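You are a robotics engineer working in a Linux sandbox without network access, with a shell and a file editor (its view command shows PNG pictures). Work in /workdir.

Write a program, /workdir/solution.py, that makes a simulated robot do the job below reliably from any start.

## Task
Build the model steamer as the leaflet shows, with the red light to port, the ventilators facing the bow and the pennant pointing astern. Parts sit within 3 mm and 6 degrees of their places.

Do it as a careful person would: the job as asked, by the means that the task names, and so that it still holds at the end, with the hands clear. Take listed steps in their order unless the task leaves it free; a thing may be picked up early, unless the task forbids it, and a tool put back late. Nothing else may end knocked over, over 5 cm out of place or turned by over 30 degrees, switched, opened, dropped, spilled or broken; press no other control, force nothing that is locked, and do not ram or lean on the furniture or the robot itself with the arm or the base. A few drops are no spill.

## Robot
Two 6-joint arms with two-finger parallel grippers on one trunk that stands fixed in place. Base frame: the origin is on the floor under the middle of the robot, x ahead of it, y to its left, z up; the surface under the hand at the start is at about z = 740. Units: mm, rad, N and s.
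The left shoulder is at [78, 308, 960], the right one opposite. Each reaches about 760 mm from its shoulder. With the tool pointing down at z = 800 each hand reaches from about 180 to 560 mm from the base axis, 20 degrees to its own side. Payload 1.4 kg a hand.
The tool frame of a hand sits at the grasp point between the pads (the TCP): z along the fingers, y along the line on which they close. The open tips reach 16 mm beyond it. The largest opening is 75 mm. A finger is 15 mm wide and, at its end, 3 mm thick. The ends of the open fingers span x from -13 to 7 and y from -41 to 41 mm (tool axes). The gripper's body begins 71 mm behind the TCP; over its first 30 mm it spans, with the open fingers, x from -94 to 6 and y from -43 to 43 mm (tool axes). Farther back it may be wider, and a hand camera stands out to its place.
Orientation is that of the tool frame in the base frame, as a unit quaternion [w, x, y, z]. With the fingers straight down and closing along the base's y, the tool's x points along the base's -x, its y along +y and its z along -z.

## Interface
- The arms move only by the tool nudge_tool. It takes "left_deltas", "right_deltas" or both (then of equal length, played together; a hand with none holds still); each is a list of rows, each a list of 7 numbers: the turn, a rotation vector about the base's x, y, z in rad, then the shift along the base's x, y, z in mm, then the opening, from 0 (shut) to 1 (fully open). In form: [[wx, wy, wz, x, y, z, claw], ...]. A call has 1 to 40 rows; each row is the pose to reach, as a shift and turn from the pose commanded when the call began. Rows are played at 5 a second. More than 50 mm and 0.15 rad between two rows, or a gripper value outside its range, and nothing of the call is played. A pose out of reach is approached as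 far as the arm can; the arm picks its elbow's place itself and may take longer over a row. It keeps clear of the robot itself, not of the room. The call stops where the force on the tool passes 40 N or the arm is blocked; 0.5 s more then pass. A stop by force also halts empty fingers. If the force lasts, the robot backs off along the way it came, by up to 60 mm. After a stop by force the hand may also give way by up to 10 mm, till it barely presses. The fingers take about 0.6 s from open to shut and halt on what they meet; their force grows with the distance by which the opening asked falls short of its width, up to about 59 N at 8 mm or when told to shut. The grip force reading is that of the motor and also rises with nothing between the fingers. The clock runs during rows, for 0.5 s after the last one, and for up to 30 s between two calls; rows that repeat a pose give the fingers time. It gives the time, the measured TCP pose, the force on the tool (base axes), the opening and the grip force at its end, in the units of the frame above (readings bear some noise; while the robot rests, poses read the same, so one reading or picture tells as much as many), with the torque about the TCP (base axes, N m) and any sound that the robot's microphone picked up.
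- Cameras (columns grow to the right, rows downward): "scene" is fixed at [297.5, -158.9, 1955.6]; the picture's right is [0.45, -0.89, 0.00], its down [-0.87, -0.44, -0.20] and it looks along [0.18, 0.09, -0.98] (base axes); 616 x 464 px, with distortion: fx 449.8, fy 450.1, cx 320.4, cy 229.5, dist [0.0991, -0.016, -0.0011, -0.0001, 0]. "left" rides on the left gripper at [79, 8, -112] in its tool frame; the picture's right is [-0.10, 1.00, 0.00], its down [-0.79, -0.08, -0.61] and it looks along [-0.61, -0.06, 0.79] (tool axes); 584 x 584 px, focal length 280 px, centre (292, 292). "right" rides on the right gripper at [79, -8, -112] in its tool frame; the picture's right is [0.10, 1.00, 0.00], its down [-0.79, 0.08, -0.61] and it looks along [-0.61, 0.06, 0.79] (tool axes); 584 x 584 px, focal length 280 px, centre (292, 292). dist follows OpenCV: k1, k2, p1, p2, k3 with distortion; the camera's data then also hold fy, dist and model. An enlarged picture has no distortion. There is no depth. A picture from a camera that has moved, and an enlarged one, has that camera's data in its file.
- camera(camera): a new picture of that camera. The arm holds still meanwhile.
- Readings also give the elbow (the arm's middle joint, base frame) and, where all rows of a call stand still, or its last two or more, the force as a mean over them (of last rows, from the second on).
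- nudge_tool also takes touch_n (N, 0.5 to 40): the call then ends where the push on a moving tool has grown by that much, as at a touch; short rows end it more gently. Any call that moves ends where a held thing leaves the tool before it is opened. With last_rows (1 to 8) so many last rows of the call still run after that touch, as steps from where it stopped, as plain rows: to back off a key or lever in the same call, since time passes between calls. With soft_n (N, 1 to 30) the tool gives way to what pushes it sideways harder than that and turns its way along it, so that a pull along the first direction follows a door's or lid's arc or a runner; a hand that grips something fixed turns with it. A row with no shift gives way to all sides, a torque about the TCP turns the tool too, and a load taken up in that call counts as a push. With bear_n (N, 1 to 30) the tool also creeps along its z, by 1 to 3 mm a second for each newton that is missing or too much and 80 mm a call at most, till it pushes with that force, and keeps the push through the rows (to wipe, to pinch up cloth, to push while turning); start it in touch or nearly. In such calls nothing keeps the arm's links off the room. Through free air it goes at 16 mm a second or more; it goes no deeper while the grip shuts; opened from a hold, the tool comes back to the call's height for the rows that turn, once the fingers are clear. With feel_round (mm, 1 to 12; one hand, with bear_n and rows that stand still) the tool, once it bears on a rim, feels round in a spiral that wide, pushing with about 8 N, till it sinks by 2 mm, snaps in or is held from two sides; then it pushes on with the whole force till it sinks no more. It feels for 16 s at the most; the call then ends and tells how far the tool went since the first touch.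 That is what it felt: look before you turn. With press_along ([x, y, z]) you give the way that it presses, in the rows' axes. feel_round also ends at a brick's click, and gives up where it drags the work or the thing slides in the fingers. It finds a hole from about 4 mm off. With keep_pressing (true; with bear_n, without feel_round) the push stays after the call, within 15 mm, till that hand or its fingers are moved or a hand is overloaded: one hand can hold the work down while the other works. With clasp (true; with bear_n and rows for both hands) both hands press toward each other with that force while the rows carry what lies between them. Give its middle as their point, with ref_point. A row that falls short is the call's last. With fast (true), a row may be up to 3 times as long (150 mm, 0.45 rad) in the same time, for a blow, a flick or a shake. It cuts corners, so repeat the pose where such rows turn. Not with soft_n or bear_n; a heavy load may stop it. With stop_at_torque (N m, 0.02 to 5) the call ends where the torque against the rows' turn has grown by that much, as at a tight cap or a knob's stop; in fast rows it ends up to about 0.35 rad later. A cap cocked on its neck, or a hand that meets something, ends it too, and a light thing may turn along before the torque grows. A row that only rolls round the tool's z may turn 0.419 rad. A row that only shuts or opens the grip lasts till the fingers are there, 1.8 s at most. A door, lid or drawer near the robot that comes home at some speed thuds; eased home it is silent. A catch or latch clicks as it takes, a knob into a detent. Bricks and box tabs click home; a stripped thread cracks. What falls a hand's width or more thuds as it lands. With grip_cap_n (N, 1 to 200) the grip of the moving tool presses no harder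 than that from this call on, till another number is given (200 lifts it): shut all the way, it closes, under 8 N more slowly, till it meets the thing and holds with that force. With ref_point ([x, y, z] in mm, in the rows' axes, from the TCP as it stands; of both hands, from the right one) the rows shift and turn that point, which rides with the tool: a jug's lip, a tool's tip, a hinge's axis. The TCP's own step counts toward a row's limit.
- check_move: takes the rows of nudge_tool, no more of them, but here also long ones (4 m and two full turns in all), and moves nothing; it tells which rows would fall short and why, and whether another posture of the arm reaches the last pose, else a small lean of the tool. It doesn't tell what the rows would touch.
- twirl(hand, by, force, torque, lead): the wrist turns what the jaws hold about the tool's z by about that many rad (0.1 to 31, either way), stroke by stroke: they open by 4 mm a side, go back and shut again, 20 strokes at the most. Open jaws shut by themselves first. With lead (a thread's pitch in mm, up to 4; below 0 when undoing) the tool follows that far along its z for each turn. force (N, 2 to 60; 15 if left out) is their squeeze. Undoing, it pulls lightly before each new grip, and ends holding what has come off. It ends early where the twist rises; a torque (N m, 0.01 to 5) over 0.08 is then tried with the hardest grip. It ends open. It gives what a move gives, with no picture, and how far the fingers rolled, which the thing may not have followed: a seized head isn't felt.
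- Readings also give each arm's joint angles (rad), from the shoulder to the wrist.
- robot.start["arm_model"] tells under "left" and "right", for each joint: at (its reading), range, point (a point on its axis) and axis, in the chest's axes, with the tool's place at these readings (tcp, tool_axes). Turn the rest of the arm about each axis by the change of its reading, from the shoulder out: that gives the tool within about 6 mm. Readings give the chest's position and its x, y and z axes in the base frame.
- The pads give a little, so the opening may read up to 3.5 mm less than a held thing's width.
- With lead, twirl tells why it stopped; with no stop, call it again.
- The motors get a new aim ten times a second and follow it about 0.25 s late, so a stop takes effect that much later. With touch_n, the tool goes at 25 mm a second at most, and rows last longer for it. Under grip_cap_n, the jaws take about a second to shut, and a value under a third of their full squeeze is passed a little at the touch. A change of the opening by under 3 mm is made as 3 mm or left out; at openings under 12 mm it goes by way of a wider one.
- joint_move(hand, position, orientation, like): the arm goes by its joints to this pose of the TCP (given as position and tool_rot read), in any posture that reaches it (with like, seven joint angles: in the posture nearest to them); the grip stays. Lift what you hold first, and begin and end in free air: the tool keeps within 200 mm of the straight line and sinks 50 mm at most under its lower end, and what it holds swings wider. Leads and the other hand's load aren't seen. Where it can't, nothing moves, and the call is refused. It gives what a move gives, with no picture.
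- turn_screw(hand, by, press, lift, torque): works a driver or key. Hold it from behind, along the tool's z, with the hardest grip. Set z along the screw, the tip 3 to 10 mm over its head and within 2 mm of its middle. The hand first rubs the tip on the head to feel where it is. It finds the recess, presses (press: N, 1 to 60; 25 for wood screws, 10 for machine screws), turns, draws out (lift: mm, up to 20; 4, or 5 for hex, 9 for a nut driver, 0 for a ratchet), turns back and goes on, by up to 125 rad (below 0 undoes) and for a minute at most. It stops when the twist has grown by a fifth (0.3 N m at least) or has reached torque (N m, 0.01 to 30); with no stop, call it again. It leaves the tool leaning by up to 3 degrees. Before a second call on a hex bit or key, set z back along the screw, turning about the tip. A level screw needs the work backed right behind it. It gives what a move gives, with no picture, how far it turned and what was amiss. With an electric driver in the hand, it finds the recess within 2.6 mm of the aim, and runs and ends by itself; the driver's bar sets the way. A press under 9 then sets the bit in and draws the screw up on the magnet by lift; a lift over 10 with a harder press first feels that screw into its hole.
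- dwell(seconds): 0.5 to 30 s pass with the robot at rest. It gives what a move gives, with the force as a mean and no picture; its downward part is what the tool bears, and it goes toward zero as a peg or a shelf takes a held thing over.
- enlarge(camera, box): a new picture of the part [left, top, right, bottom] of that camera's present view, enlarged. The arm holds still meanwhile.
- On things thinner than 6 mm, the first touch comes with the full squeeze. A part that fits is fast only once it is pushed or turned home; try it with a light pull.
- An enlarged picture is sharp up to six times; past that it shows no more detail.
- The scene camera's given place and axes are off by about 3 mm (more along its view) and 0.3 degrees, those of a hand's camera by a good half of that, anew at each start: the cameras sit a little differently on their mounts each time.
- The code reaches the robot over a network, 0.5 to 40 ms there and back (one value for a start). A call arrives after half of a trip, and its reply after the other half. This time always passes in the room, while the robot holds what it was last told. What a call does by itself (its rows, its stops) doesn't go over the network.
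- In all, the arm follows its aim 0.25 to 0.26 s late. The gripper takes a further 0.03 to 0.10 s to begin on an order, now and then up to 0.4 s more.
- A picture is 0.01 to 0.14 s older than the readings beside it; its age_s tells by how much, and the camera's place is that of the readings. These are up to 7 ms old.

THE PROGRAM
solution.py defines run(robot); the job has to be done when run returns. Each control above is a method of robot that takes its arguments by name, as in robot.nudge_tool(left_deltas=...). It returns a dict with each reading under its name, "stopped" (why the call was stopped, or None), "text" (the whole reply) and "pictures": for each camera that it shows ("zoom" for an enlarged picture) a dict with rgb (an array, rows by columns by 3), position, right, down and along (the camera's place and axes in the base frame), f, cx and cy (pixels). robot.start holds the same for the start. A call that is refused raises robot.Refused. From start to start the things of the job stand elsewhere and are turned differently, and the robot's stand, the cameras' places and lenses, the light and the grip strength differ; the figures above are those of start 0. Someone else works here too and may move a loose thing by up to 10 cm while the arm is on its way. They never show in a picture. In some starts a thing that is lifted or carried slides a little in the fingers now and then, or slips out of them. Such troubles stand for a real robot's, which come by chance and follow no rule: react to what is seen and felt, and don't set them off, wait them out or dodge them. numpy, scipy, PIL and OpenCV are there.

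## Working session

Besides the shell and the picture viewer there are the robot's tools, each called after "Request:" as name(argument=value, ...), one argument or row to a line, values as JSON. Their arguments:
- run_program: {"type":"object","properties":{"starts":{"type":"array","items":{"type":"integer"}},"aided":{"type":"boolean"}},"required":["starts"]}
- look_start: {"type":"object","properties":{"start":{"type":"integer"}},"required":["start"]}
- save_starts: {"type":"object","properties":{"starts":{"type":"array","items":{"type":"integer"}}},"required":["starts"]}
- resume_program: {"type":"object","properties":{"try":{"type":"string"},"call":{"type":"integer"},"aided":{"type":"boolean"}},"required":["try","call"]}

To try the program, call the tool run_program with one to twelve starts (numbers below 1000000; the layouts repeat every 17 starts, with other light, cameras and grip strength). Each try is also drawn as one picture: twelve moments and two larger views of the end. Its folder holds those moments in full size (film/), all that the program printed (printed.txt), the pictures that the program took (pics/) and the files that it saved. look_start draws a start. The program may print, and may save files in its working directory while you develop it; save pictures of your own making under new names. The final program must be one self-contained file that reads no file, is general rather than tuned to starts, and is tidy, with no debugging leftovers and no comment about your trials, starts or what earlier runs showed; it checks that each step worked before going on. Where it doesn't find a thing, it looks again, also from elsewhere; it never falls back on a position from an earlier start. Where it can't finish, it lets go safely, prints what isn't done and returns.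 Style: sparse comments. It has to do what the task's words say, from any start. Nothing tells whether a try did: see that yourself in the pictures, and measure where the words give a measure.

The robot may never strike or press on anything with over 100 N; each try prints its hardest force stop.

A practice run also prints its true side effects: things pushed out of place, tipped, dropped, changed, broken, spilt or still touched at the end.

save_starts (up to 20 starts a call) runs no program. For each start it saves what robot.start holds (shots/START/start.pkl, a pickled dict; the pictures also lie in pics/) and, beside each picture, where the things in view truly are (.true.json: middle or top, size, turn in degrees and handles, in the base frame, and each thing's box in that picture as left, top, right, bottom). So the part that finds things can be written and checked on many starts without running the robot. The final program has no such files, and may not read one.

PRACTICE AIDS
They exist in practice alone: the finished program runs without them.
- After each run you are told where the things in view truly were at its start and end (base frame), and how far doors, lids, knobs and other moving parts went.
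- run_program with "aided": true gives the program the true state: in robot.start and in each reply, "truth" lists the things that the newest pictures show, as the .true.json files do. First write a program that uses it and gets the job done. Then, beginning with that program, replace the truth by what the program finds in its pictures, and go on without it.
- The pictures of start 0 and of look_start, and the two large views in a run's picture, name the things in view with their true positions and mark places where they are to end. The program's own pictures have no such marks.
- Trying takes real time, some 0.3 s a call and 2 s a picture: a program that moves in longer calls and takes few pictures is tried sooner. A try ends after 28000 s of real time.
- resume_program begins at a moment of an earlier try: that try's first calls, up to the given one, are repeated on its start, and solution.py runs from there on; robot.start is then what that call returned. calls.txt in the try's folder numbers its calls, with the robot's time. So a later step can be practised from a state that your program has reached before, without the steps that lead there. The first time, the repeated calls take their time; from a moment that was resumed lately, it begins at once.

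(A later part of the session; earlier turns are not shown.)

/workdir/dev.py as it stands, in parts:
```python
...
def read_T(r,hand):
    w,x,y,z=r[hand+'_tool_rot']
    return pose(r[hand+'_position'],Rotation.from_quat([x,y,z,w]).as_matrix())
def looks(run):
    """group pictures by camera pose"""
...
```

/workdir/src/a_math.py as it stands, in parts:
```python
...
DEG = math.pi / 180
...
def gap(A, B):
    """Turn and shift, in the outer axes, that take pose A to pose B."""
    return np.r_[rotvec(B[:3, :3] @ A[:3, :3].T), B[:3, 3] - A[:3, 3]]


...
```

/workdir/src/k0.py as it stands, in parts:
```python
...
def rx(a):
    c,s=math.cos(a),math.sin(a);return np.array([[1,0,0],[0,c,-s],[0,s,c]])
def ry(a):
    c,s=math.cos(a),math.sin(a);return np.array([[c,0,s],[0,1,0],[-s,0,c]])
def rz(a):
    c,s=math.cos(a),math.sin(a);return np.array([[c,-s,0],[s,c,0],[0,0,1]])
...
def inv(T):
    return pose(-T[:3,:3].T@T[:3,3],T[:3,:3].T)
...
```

View /workdir/v/a.png

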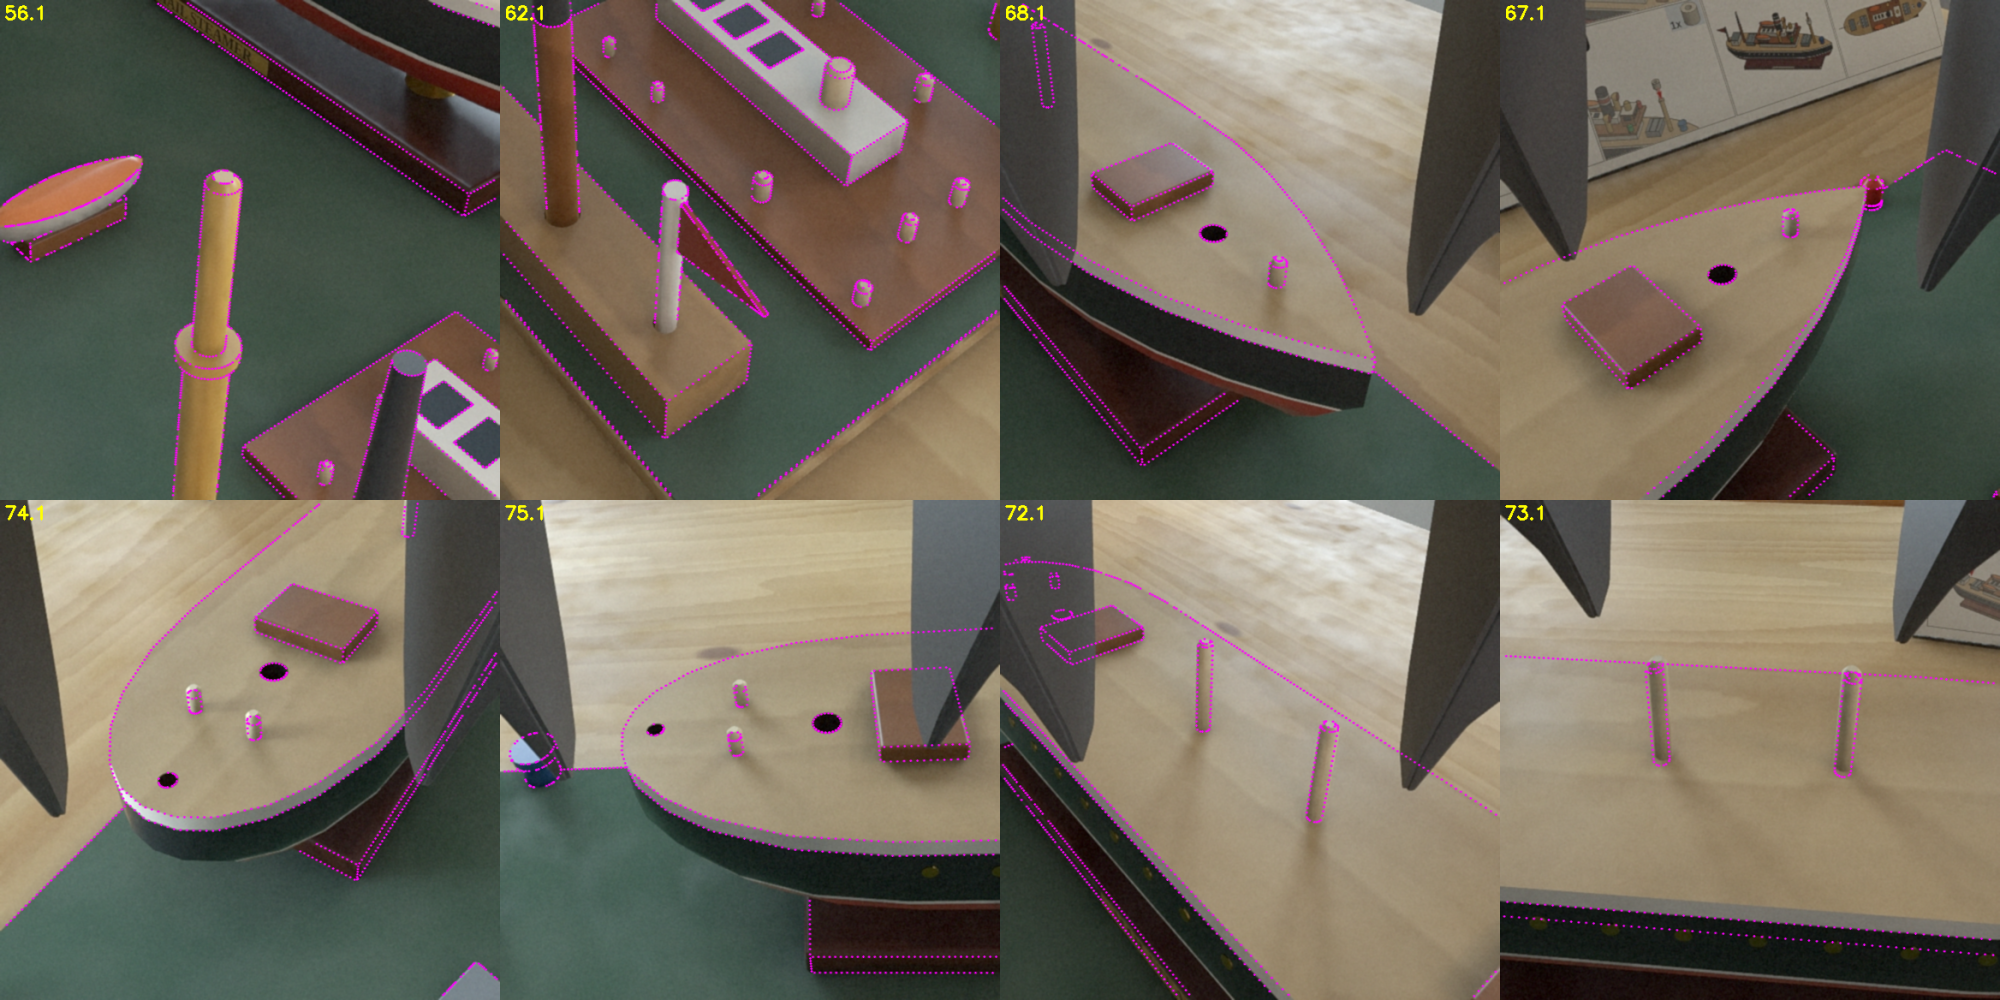

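View /workdir/v/b.png

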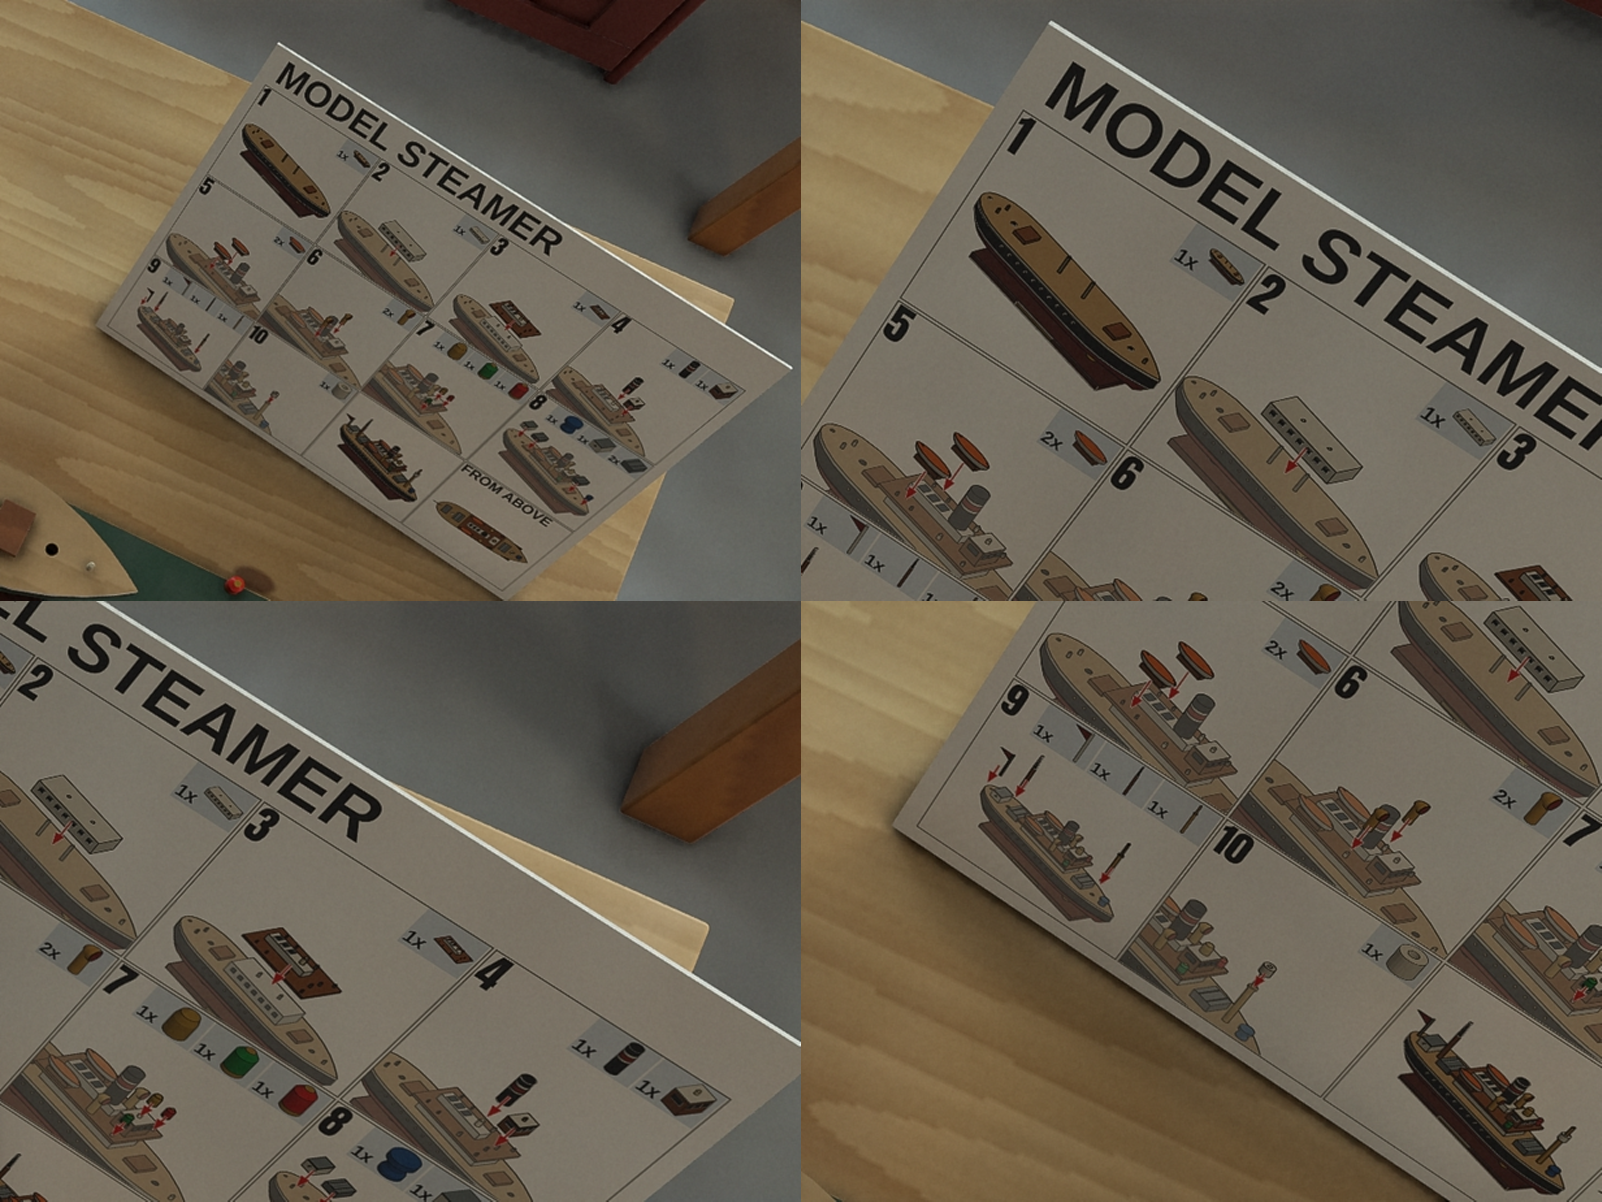

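```bash
cd /workdir; cat > t13.py <<'E'
from dev import *
import runpy
K=runpy.run_path('src/k0.py')
from scipy.optimize import least_squares
parts,C=pickle.load(open('cal1.pkl','rb'))
LL=looks('runs/004_start0')+looks('runs/006_start0')[9:]
D={'left':[],'right':[]}
for l in LL:
    if l.pics[0].file not in C: continue
    T=read_T(l.r,l.cam);M=inv(T)@l.pics[0].read
    q=K['read_q'](l.r,l.cam);qc=K['ik'](l.cam,l.cmd[l.cam])
    qi=K['ik'](l.cam,T)
    D[l.cam].append(NS(q=q if qi is None else qi,qc=qc,T=T,M=M,C=C[l.pics[0].file],name=l.pics[0].file[-13:-9],run=l.run))
pickle.dump(D,open('cal2.pkl','wb'))
def frames(hand,q):
    s=K['SIDE'][hand];o=np.array([60,-300*s,960.]);A=rz(q[0]);out=[(o,A[:,2])]
    p=o+A@[20,0,0];out.append((p,A[:,1]));p=p+A@ry(q[1])@[0,0,264];out.append((p,A[:,1]))
    p=p+A@ry(q[1]+q[2])@[-60,0,245];out.append((p,A[:,1]));R=A@ry(q[1]+q[2]+q[3]);p=p+R@[0,0,74];out.append((p,R[:,0]))
    R=R@rx(q[4]);out.append((p,R[:,2]))
    return out
for hand,L in D.items():
    print(hand,len(L))
    for d in L:
        Tt=d.C@inv(d.M);g=gap(d.T,Tt)
        J=np.array([np.r_[a,np.cross(a,d.T[:3,3]-p)] for p,a in frames(hand,d.q)]).T
        dq=np.linalg.solve(J,g)
        print(d.name,'q',np.round(d.q/DEG),'cmd-q',np.round((d.qc-d.q)/DEG,1),'dq',np.round(dq/DEG,2))
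E
python3 t13.py
```

```text
left 34
/002 q [  8.  -2. 129.  45.  11.  52.] cmd-q [-0.4 -0.9  0.8 -0.6  0.5  0.2] dq [-2.71  2.39 -1.78  1.67 -2.98  3.66]
/006 q [-28.   2. 125.  48. -13. -72.] cmd-q [-0.6  0.7 -0.9  0.7 -1.  -0.8] dq [-0.37  3.23 -3.01  2.45 -2.45  6.06]
/009 q [-7. 39. 77. 73.  1. -7.] cmd-q [ 0.2  1.2 -1.3  1.1  0.4  0.3] dq [-1.77  3.54 -5.2   4.21 -2.61  4.97]
/024 q [23. 40. 75. 61. 14. 67.] cmd-q [ 0.1 -1.2  0.4 -0.4  0.3  0.2] dq [-2.48  1.9  -2.15  2.83 -2.6   4.23]
/028 q [  2.  27.  94.  48. -10. -42.] cmd-q [-0.1 -0.8  0.5 -0.6 -0.4 -0.4] dq [-1.45  2.91 -3.68  3.76 -2.37  4.96]
/031 q [10. 63. 31. 80.  0.  9.] cmd-q [ 0.3  0.9 -0.5  0.9  0.5  0.5] dq [-2.    5.44 -9.3   6.7  -2.52  4.66]
/035 q [-16.  17. 109.  42.   7.  28.] cmd-q [-0.1 -0.9  0.5 -0.6  0.6  0.4] dq [-1.36  2.74 -2.96  2.96 -2.95  5.12]
/039 q [-39.  32.  85.  61. -14. -83.] cmd-q [-0.3  0.7 -0.5  0.5 -0.5 -0.5] dq [-0.15  3.11 -4.3   3.82 -2.61  6.35]
/042 q [-22.  55.  46.  78.  -1. -22.] cmd-q [ 0.1  1.1 -1.2  1.   0.7  0.4] dq [-1.21  5.28 -9.03  6.34 -2.82  5.49]
/046 q [16. 64. 25. 81. 13. 60.] cmd-q [0.1 0.2 0.2 2.3 0.5 0.5] dq [-2.14  1.89 -2.27  2.59 -2.65  4.54]
/050 q [  2.  64.  31.  79.  -6. -42.] cmd-q [-0.3 -0.8  0.6 -0.6 -0.7 -0.5] dq [ -1.1    7.41 -13.17   9.    -2.08   5.36]
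/053 q [ 6. 60. 39. 63.  2.  5.] cmd-q [ 0.2 -1.6  1.2 -1.2  0.4  0.6] dq [-1.86  5.33 -8.97  6.8  -2.79  4.82]
/057 q [ 1. 35. 83. 53. 10. 44.] cmd-q [-0.2 -0.9  0.2 -0.3  0.6  0.5] dq [-1.67  2.65 -3.44  3.51 -2.82  4.72]
/061 q [-20.  38.  76.  59. -13. -64.] cmd-q [-0.1  0.9 -0.9  0.8 -0.6 -0.5] dq [-0.67  3.44 -5.14  4.49 -2.39  5.79]
/064 q [-9. 57. 43. 70. -2. -9.] cmd-q [ 0.4  1.2 -1.3  1.1  0.6  0.5] dq [-1.49  5.38 -9.29  6.79 -2.68  5.22]
/068 q [-0. 57. 44. 69. 10. 44.] cmd-q [ 0.2 -0.3 -0.4  0.   0.4  0.2] dq [-1.86  4.02 -6.54  5.27 -2.81  4.87]
/071 q [-16.  54.  51.  66. -10. -44.] cmd-q [-0.3 -0.7 -0.6  0.3 -0.7 -0.8] dq [-0.88  4.91 -8.06  6.23 -2.46  5.58]
/092 q [-36.  13. 114.  39.   2.   8.] cmd-q [-0.3 -1.4  1.  -0.4  0.3  0.5] dq [-0.72  3.09 -3.29  3.25 -3.06  5.75]
/097 q [ -55.   39.   74.   69.  -14. -100.] cmd-q [-0.2  1.  -1.   0.9 -0.7 -0.7] dq [ 0.33  3.24 -4.63  3.93 -2.7   6.75]
/100 q [-35.  61.  37.  83.   2. -35.] cmd-q [ 0.3  0.7 -0.5  3.6  0.7  0.6] dq [ -0.85   6.41 -11.28   7.38  -2.96   5.88]
/104 q [-25.  -5. 134.  38.   5.  19.] cmd-q [ 0.3 -0.5  0.5 -0.4  0.3  0.7] dq [-1.76  3.23 -2.45  1.96 -3.21  5.02]
/107 q [-52.  17. 107.  56. -14. -97.] cmd-q [-0.1  0.7 -0.6  0.6 -0.5 -0.3] dq [ 0.56  2.68 -2.99  2.64 -2.7   6.99]
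/108 q [-52.  17. 107.  56. -14. -97.] cmd-q [-0.1  0.7 -0.6  0.6 -0.5 -0.3] dq [ 0.5   2.59 -2.79  2.48 -2.82  6.97]
/111 q [-26.  42.  74.  72.   4. -26.] cmd-q [ 0.3  1.1 -1.1  1.1  0.4  0.7] dq [-1.13  3.68 -5.49  4.23 -2.89  5.59]
/164 q [15. 55. 44. 70. 17. 58.] cmd-q [ 0.2  1.  -0.8 -0.1  0.5  0.3] dq [-2.17  3.03 -4.67  4.15 -2.72  4.5 ]
/168 q [-10.  55.  43.  73. -12. -54.] cmd-q [-0.1  0.2 -0.3  0.3 -0.4 -0.4] dq [ -0.35  10.36 -19.6   13.65  -1.05   4.96]
/171 q [ 0. 64. 27. 68. -0.  0.] cmd-q [ 0.2  1.6 -2.4  1.5  0.6  0.5] dq [-1.75  5.33 -9.23  6.91 -2.85  4.98]
/252 q [-18.  54.  43.  70.   6.  25.] cmd-q [ 0.  -0.6 -0.2 -0.2  0.7  0.7] dq [-1.13  4.85 -7.94  6.   -2.89  5.36]
/256 q [-26.  55.  38.  74.  -9. -40.] cmd-q [-0.1  1.1 -1.1  1.  -0.4 -0.7] dq [ -0.7    6.24 -10.87   7.58  -2.63   5.76]
/259 q [-25.  57.  35.  64. -10. -23.] cmd-q [ 0.5 -0.6  2.5 -1.9 -0.3  0.9] dq [ -1.18   6.2  -10.89   7.72  -2.71   5.57]
/088 q [-26.  24. 115.  18.  20.  39.] cmd-q [-0.2  1.1  0.5 -1.   0.4  0.5] dq [-1.78  2.9  -5.17  6.26 -4.73  5.82]
/094 q [-31.  46.  76.  51.  24.  77.] cmd-q [-0.4  0.8 -0.9  0.6  0.3  0.2] dq [-0.76  2.73 -4.23  4.3  -3.02  5.73]
/098 q [-40.  30. 109.  14.  -9. -17.] cmd-q [-0.4 -1.1  0.5 -0.5 -0.8 -0.5] dq [-0.4   2.8  -3.85  4.05 -2.59  6.24]
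/103 q [-15.  30. 110.   6.  -9. -12.] cmd-q [ 0.  -0.7  0.8 -1.   0.6  0.1] dq [-2.39  2.14 -4.04  4.93 -4.82  5.69]
right 45
013_ q [-8. 19. 88. 76. -2. 37.] cmd-q [-0.1  0.7 -0.1 -0.4 -0.6  0.5] dq [-0.28 -4.04  4.19 -4.06  0.18  0.83]
017_ q [-13.  23.  83.  76.   4. -58.] cmd-q [-0.4  1.  -1.   0.2  0.7 -0.5] dq [-0.75 -3.61  3.96 -4.07 -0.5   0.39]
020_ q [-9. 30. 66. 83.  0. -9.] cmd-q [ 0.3  0.6 -0.4  0.4 -0.5  0.6] dq [-0.8  -4.48  5.72 -5.06 -0.1   0.65]
078_ q [-1. 51. 53. 66. 10. 43.] cmd-q [ 0.   0.9 -0.6 -0.7  0.4  0. ] dq [-0.21 -6.55 11.05 -8.18  0.03  1.23]
082_ q [-16.  55.  45.  68. -10. -45.] cmd-q [-0.4  1.1 -1.   0.7 -0.6 -0.5] dq [-0.68 -7.04 12.45 -8.83 -0.39  0.6 ]
085_ q [-9. 66. 25. 68. -4. -8.] cmd-q [ 0.3  1.  -0.1 -0.3  0.8  0.5] dq [ -1.21 -21.61  41.56 -24.8   -2.34  -0.02]
114_ q [ -7.  59.  32.  84.  29. -98.] cmd-q [ 0.3  0.1  1.  -0.5  0.8 -0.6] dq [ -0.36 -11.23  20.83 -12.97  -0.37   1.14]
121_ q [-23.  51.  38.  83.  -3. -23.] cmd-q [-0.4 -1.1  0.2 -0.1 -0.8  0.3] dq [-0.91 -7.91 13.97 -9.44 -0.44  0.19]
124_ q [ -3.  53.  37.  87.  29. -92.] cmd-q [ 0.4  0.8 -0.1  0.1  1.  -0.3] dq [ -0.3   -8.63  15.21 -10.08  -0.39   1.23]
131_ q [-19.  42.  49.  81.  -3. -19.] cmd-q [-0.2 -1.2  0.2 -0.2 -0.5  0.3] dq [-0.84 -5.8   9.01 -6.76 -0.38  0.3 ]
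134_ q [21. 24. 85. 76. -9. 65.] cmd-q [ 0.2 -0.9  0.5 -0.5 -0.5  0.3] dq [ 0.73 -3.67  4.1  -4.3   0.47  2.28]
138_ q [ 21.  27.  80.  82.   3. -23.] cmd-q [ 0.2  0.7 -0.6  0.6  0.6 -0.4] dq [ 0.6  -3.64  4.25 -4.61 -0.25  1.97]
141_ q [21. 27. 72. 81.  1. 20.] cmd-q [-0.   0.1  0.1 -0.6 -0.6  0.6] dq [ 0.86 -3.99  4.91 -4.6   0.27  2.  ]
144_ q [ 55.  29.  91.  63.  14. 100.] cmd-q [ 0.2  0.8 -0.2 -0.   0.5  0.3] dq [ 1.84 -1.91  2.41 -3.35  0.48  3.43]
148_ q [ 35.   3. 125.  37.  -2. -10.] cmd-q [-0.5 -0.8  0.5 -0.5 -0.9 -0.6] dq [ 1.5  -3.31  2.46 -2.74  0.6   2.57]
151_ q [31. 53. 54. 81. -4. 30.] cmd-q [-0.5  1.1 -0.8  0.7 -0.7  0.3] dq [ 0.96 -5.18  8.63 -7.59  0.39  2.16]
154_ q [ 13. -12. 121.  67.   8.  57.] cmd-q [-0.6 -0.9  0.8 -0.6  0.5 -0.1] dq [ 1.34 -4.08  2.05 -1.7   0.2   2.45]
158_ q [-19.  -9. 119.  67.  -8. -63.] cmd-q [-0.4  0.5 -0.8 -0.1 -0.7 -0.7] dq [-1.6  -3.54  1.88 -1.83 -0.3  -0.46]
161_ q [-2. 25. 79. 86. -0. -2.] cmd-q [ 0.1  0.9 -0.9  0.6  0.6  0. ] dq [-0.47 -4.03  4.59 -4.73 -0.17  0.95]
174_ q [ -5.  -9. 118.  68.   3.  40.] cmd-q [-0.6 -0.6  0.1 -0.1  0.6 -0.1] dq [-0.19 -4.23  2.27 -2.05 -0.12  0.86]
178_ q [-24.  -2. 112.  69.  -4. -69.] cmd-q [-0.5  0.4 -0.6  0.3 -0.6 -0.6] dq [-1.62 -3.33  2.11 -2.39 -0.33 -0.48]
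181_ q [-9. 26. 78. 85.  1. -9.] cmd-q [ 0.2  1.1 -1.1  1.   0.7  0.3] dq [-0.82 -4.    4.6  -4.78 -0.23  0.59]
184_ q [-10. -19. 125.  67.   5.  34.] cmd-q [-0.1 -0.4  0.6 -0.9  0.6  0. ] dq [-0.78 -4.42  1.83 -1.49 -0.29  0.36]
188_ q [-43.   3. 106.  71.  -9. -88.] cmd-q [-0.6  0.4 -0.5  0.3 -0.7 -1. ] dq [-2.45 -2.54  1.74 -2.36 -0.41 -1.34]
191_ q [-18.  20.  83.  81.   1. -18.] cmd-q [ 0.2  0.7 -0.7  0.5  0.7  0.3] dq [-1.31 -3.88  4.   -4.3  -0.4   0.07]
194_ q [  9. -11. 119.  64.  12.  53.] cmd-q [ 0.1 -0.4  0.4 -0.5  0.6  0.1] dq [ 0.71 -4.11  2.19 -1.82  0.19  2.1 ]
198_ q [-14.  -9. 118.  64. -12. -59.] cmd-q [-0.7  0.3 -0.7  0.5 -1.  -0.7] dq [-1.34 -3.6   1.94 -1.75 -0.33 -0.2 ]
201_ q [-2. 27. 79. 83. -0. -1.] cmd-q [ 0.3  1.  -1.1  0.8  0.7  0.3] dq [-0.48 -4.04  4.75 -4.91 -0.2   0.97]
204_ q [ -3. -12. 120.  61.   9.  41.] cmd-q [-0.4 -0.6  0.3 -0.3  0.8  0.2] dq [ 0.03 -4.37  2.31 -1.88 -0.12  1.08]
207_ q [-26.  -5. 114.  66. -14. -70.] cmd-q [-0.3  0.7 -1.   0.7 -0.6 -0.4] dq [-1.95 -3.17  1.73 -1.73 -0.41 -0.84]
211_ q [-9. 28. 77. 84.  1. -9.] cmd-q [ 0.2  1.  -1.1  0.7  0.6  0.3] dq [-0.78 -4.04  4.77 -4.9  -0.26  0.63]
214_ q [-19.  -6. 116.  67.   2.  25.] cmd-q [-0.  -0.7  0.4 -0.3  0.6  0.5] dq [-1.28 -4.04  2.43 -2.35 -0.32 -0.17]
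217_ q [-35.   5. 105.  69.  -4. -80.] cmd-q [-0.1  0.4 -0.4  0.4 -0.5 -0.1] dq [-2.07 -2.87  2.11 -2.7  -0.43 -0.94]
220_ q [-18.  30.  73.  86.   2. -18.] cmd-q [ 0.3  0.8 -0.9  0.7  0.6  0.5] dq [-1.18 -3.97  4.8  -5.03 -0.35  0.16]
224_ q [-14.   6. 106.  77.  -4.  30.] cmd-q [ 0.4 -0.6  0.5 -0.6 -0.7  0.5] dq [-1.12 -3.83  2.98 -3.21  0.21  0.31]
227_ q [-13.   7. 106.  74.   8. -57.] cmd-q [ 0.3  0.7 -0.8 -0.1  0.7 -0.2] dq [-1.12 -3.57  2.83 -3.21 -0.44  0.38]
230_ q [-10.  24.  78.  87.   3. -10.] cmd-q [ 0.1  0.7 -0.5  0.3 -0.9  0.1] dq [-0.84 -3.98  4.44 -4.69 -0.    0.61]
233_ q [13. 48. 52. 72. 12. 57.] cmd-q [ 0.2  0.7 -0.3 -0.5  0.8  0.1] dq [ 0.25 -6.3  10.42 -7.74  0.24  1.66]
237_ q [  1.  46.  58.  66. -10. -43.] cmd-q [-0.3 -1.1  0.1 -0.2 -0.5 -0.6] dq [-0.17 -5.25  8.45 -6.67 -0.12  1.03]
243_ q [28. 61. 25. 82.  9. 41.] cmd-q [ 0.2  2.8 -4.6  2.6  0.7  0.3] dq [  0.74 -25.47  51.   -28.05   0.72   2.14]
246_ q [ 21.  61.  29.  76.  -6. -23.] cmd-q [-0.3  1.1 -2.   0.9 -0.6 -0.6] dq [  0.49 -17.05  32.88 -19.43   0.3    1.61]
249_ q [25. 64. 21. 72. 10. 23.] cmd-q [ 0.2 -2.1  3.7 -2.1  0.6  0.2] dq [ -0.06 -15.14  29.91 -16.52  -0.53   1.52]
062_ q [ 25.  25. 111.  15.   7.  13.] cmd-q [-0.   0.7  0.4 -0.6  0.  -0.2] dq [ 0.5  -2.98  3.74 -3.95 -0.25  1.68]
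067_ q [ 29.  30. 102.  30.  25.  55.] cmd-q [ 0.2  0.8 -1.   1.2  0.5  0.3] dq [ 0.91 -3.23  4.3  -4.25  0.57  2.19]
077_ q [29. 37. 89. 50. 29. 83.] cmd-q [ 0.2  0.6 -0.3  0.2  0.5  0.4] dq [ 1.03 -3.15  4.46 -4.21  0.38  2.56]
```

```bash
cd /workdir; cat > t14.py <<'E'
from dev import *
import runpy
K=runpy.run_path('src/k0.py')
D=pickle.load(open('cal2.pkl','rb'))
def frames(hand,q):
    s=K['SIDE'][hand];o=np.array([60,-300*s,960.]);A=rz(q[0]);out=[(o,A[:,2])]
    p=o+A@[20,0,0];out.append((p,A[:,1]));p=p+A@ry(q[1])@[0,0,264];out.append((p,A[:,1]))
    p=p+A@ry(q[1]+q[2])@[-60,0,245];out.append((p,A[:,1]));R=A@ry(q[1]+q[2]+q[3]);p=p+R@[0,0,74];out.append((p,R[:,0]))
    R=R@rx(q[4]);out.append((p,R[:,2]))
    return out
def cols(hand,d,use):
    fr=frames(hand,d.q);P=d.T[:3,3];R=d.T[:3,:3]
    J=np.array([np.r_[a,np.cross(a,P-p)] for p,a in fr]).T*DEG
    o={}
    for i in range(6): o[f'o{i+1}']=J[:,i]
    # gravity torque from point masses
    ms=[((fr[1][0]+fr[2][0])/2,1.5,2),((fr[2][0]+fr[3][0])/2,1.0,3),(fr[4][0],.6,4),(P-R[:,2]*110-R[:,0]*35,.8,6)]
    tau=[sum(np.cross(c-p,[0,0,-9.81*m])@a for c,m,k in ms if k>i)/1000 for i,(p,a) in enumerate(fr)]
    if 'g' in use:
        for i in (1,2,3,4): o[f'g{i+1}']=J[:,i]*tau[i]
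    if 'b' in use:
        for i in range(6): o[f'b{i+1}']=J[:,i]*np.tanh((d.qc-d.q)[i]/DEG/.15)
    if 'B' in use:
        for i in (1,2,3,4): o[f'B{i+1}']=J[:,i]*np.tanh(tau[i]/.1)
    if 's' in use:
        for i in range(6): o[f's{i+1}']=J[:,i]*(d.q[i]-[0,.5,1.3,1.1,0,0][i])
    if 'm' in use:
        for i in range(3):
            o[f'mr{i}']=np.r_[R[:,i],np.cross(R[:,i],P-d.C[:3,3])]*DEG;o[f'mt{i}']=np.r_[0,0,0,R[:,i]]
    if 'w' in use:
        for i in range(3):
            e=np.eye(3)[i];o[f'wr{i}']=np.r_[e,np.cross(e,P-fr[0][0])]*DEG;o[f'wt{i}']=np.r_[0,0,0,e]
    return o
for use in ('','m','mg','mb','mgb','mgB','mgs','mgw','mgwb','mgwbs'):
  for hand,L in D.items():
    Wt=np.array([1/DEG/.1]*3+[1/.5]*3)
    A=np.vstack([np.array(list(cols(hand,d,use).values())).T*Wt[:,None] for d in L]);names=list(cols(hand,L[0],use))
    y=np.concatenate([gap(d.T,d.C@inv(d.M))*Wt for d in L])
    w=np.ones(len(y))
    for it in range(5):
        x=np.linalg.solve(A.T@(A*w[:,None])+np.eye(A.shape[1])/9,A.T@(w*y));r=y-A@x;w=1/(1+(r/3)**2)
    r=(r.reshape(-1,6)/Wt)*[57.3,57.3,57.3,1,1,1]
    print(use,hand,'mad',1.48*np.median(np.abs(r),0),'max',np.abs(r).max(0));print('    ',' '.join(f'{n}={v:.2f}' for n,v in zip(names,x)))
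E
python3 t14.py
```

```text
 left mad [0.17 0.24 0.21 6.15 4.64 1.77] max [ 2.32  1.86  1.   10.97 10.53  7.18]
     o1=-1.24 o2=2.59 o3=-3.67 o4=3.83 o5=-2.69 o6=5.34
 right mad [0.33 0.39 0.22 1.84 4.65 9.03] max [ 1.53  1.88  0.78 21.03 12.1  16.61]
     o1=-0.36 o2=-3.69 o3=4.40 o4=-4.37 o5=-0.14 o6=0.90
m left mad [0.18 0.17 0.21 2.44 2.92 1.74] max [ 2.22  1.7   1.   10.61  7.25  5.69]
     o1=-1.17 o2=1.95 o3=-2.32 o4=3.13 o5=-2.65 o6=2.73 mr0=-0.08 mt0=-7.29 mr1=0.10 mt1=2.65 mr2=2.69 mt2=0.59
m right mad [0.24 0.21 0.22 1.87 3.84 3.9 ] max [ 1.46  2.16  0.79 16.28 12.1  12.27]
     o1=-0.26 o2=-2.38 o3=3.73 o4=-4.86 o5=-0.03 o6=1.95 mr0=-0.12 mt0=6.62 mr1=-0.37 mt1=-3.16 mr2=-0.91 mt2=-4.81
mg left mad [0.2  0.15 0.2  2.27 2.84 1.45] max [ 2.11  1.73  1.   10.41  7.62  5.46]
     o1=-1.18 o2=2.50 o3=-5.48 o4=3.32 o5=-2.66 o6=2.09 g2=-0.07 g3=0.66 g4=0.36 g5=1.65 mr0=-0.08 mt0=-7.49 mr1=0.03 mt1=3.85 mr2=3.32 mt2=2.65
mg right mad [0.18 0.3  0.22 1.5  3.47 2.57] max [ 1.26  2.84  0.82 13.48 11.39  7.87]
     o1=-0.22 o2=-3.51 o3=2.22 o4=-3.61 o5=0.05 o6=1.51 g2=0.15 g3=0.09 g4=1.37 g5=1.83 mr0=-0.18 mt0=6.73 mr1=-0.33 mt1=-2.17 mr2=-0.44 mt2=-1.18
mb left mad [0.18 0.24 0.07 1.9  3.32 1.63] max [2.21 1.78 0.91 7.95 6.64 5.13]
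     o1=-1.13 o2=2.05 o3=-2.43 o4=3.18 o5=-2.63 o6=2.28 b1=-0.20 b2=-0.03 b3=0.11 b4=-0.00 b5=-0.02 b6=-0.03 mr0=-0.11 mt0=-7.00 mr1=0.05 mt1=4.33 mr2=3.20 mt2=0.38
mb right mad [0.2  0.25 0.05 2.46 3.43 3.29] max [ 1.27  2.06  0.9  16.28 10.98 11.89]
     o1=-0.10 o2=-2.21 o3=3.31 o4=-4.58 o5=0.05 o6=1.90 b1=-0.20 b2=-0.06 b3=-0.17 b4=-0.23 b5=-0.14 b6=-0.06 mr0=-0.16 mt0=7.24 mr1=-0.44 mt1=-3.17 mr2=-0.70 mt2=-4.23
mgb left mad [0.18 0.16 0.07 2.11 3.   1.38] max [2.03 1.76 0.91 8.   6.78 5.1 ]
     o1=-1.11 o2=2.66 o3=-4.94 o4=3.05 o5=-2.68 o6=2.11 g2=-0.07 g3=0.56 g4=0.32 g5=2.42 b1=-0.19 b2=-0.01 b3=0.10 b4=0.08 b5=0.03 b6=-0.02 mr0=-0.03 mt0=-7.26 mr1=0.03 mt1=4.46 mr2=3.37 mt2=0.53
mgb right mad [0.15 0.25 0.06 1.68 3.17 2.43] max [ 0.93  3.07  0.89 13.16 10.23  7.84]
     o1=0.06 o2=-3.43 o3=3.63 o4=-3.30 o5=0.09 o6=0.03 g2=0.16 g3=-0.30 g4=1.45 g5=0.11 b1=-0.19 b2=-0.23 b3=-0.33 b4=-0.32 b5=-0.18 b6=-0.04 mr0=-0.21 mt0=7.07 mr1=-0.41 mt1=0.45 mr2=1.34 mt2=-0.51
mgB left mad [0.2  0.16 0.21 2.43 2.82 1.44] max [ 2.1   1.74  1.   10.33  7.5   5.45]
     o1=-1.18 o2=1.27 o3=-2.81 o4=3.25 o5=-2.66 o6=2.10 g2=-0.07 g3=0.70 g4=0.40 g5=2.98 B2=1.27 B3=-2.81 B4=-0.02 B5=-0.17 mr0=-0.07 mt0=-7.54 mr1=0.03 mt1=3.86 mr2=3.31 mt2=2.31
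mgB right mad [0.23 0.42 0.23 1.74 3.56 1.96] max [ 1.3   2.76  0.83 12.39 11.68  6.8 ]
     o1=-0.26 o2=-1.81 o3=2.81 o4=-3.32 o5=0.02 o6=1.79 g2=0.18 g3=-0.73 g4=0.03 g5=1.74 B2=-1.81 B3=2.81 B4=0.58 B5=0.11 mr0=-0.15 mt0=6.93 mr1=-0.30 mt1=-2.78 mr2=-0.75 mt2=-0.90
mgs left mad [0.19 0.17 0.35 1.4  1.83 1.55] max [2.17 1.74 1.32 5.31 3.55 5.33]
     o1=-1.37 o2=3.33 o3=-4.92 o4=2.70 o5=-2.67 o6=2.74 g2=-0.10 g3=0.48 g4=1.04 g5=5.95 s1=-1.15 s2=0.60 s3=0.67 s4=1.18 s5=1.65 s6=-0.34 mr0=-0.03 mt0=-4.86 mr1=0.30 mt1=2.71 mr2=2.72 mt2=-1.94
mgs right mad [0.19 0.32 0.19 0.99 2.61 1.65] max [ 1.16  3.48  0.93 10.63  8.4   7.78]
     o1=-0.21 o2=-0.20 o3=2.84 o4=-3.30 o5=0.01 o6=2.11 g2=-0.28 g3=0.04 g4=1.78 g5=-5.69 s1=0.66 s2=2.80 s3=-0.51 s4=0.19 s5=-3.18 s6=0.32 mr0=-0.13 mt0=4.61 mr1=-0.80 mt1=-3.62 mr2=-1.00 mt2=0.32
mgw left mad [0.07 0.16 0.2  0.8  1.91 0.55] max [1.88 1.46 1.   4.06 2.6  4.8 ]
     o1=-0.47 o2=0.48 o3=-1.60 o4=3.24 o5=-2.68 o6=6.03 g2=0.03 g3=0.19 g4=0.71 g5=1.87 mr0=-0.13 mt0=-2.08 mr1=0.15 mt1=-2.97 mr2=-0.35 mt2=0.11 wr0=-0.29 wt0=9.64 wr1=-0.65 wt1=-3.73 wr2=-0.47 wt2=-5.85
mgw right mad [0.12 0.13 0.22 0.53 0.94 0.39] max [1.34 2.01 0.77 8.58 4.81 6.78]
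     o1=-0.12 o2=0.01 o3=-1.71 o4=-2.94 o5=-0.12 o6=0.40 g2=0.05 g3=0.25 g4=0.81 g5=1.17 mr0=-0.15 mt0=0.28 mr1=-0.13 mt1=0.58 mr2=0.67 mt2=-0.70 wr0=-0.16 wt0=-16.01 wr1=-0.56 wt1=0.40 wr2=-0.12 wt2=-0.10
mgwb left mad [0.08 0.12 0.08 0.35 0.64 0.42] max [1.94 1.54 0.93 4.45 2.39 5.2 ]
     o1=-0.41 o2=0.39 o3=-1.01 o4=3.32 o5=-2.62 o6=6.09 g2=0.05 g3=0.05 g4=0.63 g5=0.53 b1=-0.22 b2=-0.04 b3=0.01 b4=-0.01 b5=-0.14 b6=-0.04 mr0=-0.06 mt0=-2.24 mr1=0.07 mt1=-2.21 mr2=-0.30 mt2=-1.05 wr0=-0.25 wt0=9.35 wr1=-0.68 wt1=-5.03 wr2=-0.41 wt2=-7.17
mgwb right mad [0.05 0.13 0.06 0.43 0.54 0.41] max [1.21 1.9  0.88 8.67 4.37 6.98]
     o1=-0.09 o2=-0.03 o3=-1.22 o4=-2.76 o5=-0.07 o6=1.27 g2=0.05 g3=0.12 g4=0.66 g5=0.21 b1=-0.18 b2=-0.04 b3=-0.03 b4=-0.06 b5=-0.14 b6=-0.03 mr0=-0.13 mt0=0.47 mr1=-0.23 mt1=-1.13 mr2=-0.16 mt2=-2.56 wr0=-0.10 wt0=-15.64 wr1=-0.53 wt1=0.18 wr2=-0.09 wt2=-2.60
mgwbs left mad [0.08 0.13 0.07 0.44 0.4  0.35] max [1.92 1.59 1.   4.76 2.36 4.88]
     o1=-0.44 o2=1.85 o3=-2.17 o4=3.35 o5=-2.63 o6=5.32 g2=-0.11 g3=0.27 g4=0.32 g5=-0.86 b1=-0.20 b2=-0.04 b3=0.00 b4=-0.01 b5=-0.12 b6=-0.05 s1=-0.24 s2=0.95 s3=-0.07 s4=-0.33 s5=-0.49 s6=-0.03 mr0=-0.07 mt0=-2.53 mr1=0.06 mt1=-0.58 mr2=0.48 mt2=-1.11 wr0=-0.25 wt0=8.55 wr1=-0.70 wt1=-4.94 wr2=-0.44 wt2=-7.06
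mgwbs right mad [0.06 0.12 0.04 0.46 0.42 0.35] max [1.23 1.87 0.88 8.88 3.9  6.36]
     o1=-0.10 o2=1.11 o3=-1.65 o4=-2.75 o5=-0.05 o6=0.44 g2=-0.08 g3=0.21 g4=0.37 g5=-1.59 b1=-0.17 b2=-0.04 b3=-0.01 b4=-0.06 b5=-0.12 b6=-0.03 s1=-0.15 s2=0.79 s3=-0.12 s4=-0.23 s5=-0.86 s6=-0.02 mr0=-0.15 mt0=0.54 mr1=-0.32 mt1=0.61 mr2=0.66 mt2=-2.60 wr0=-0.10 wt0=-15.98 wr1=-0.56 wt1=0.40 wr2=-0.10 wt2=-2.53
```

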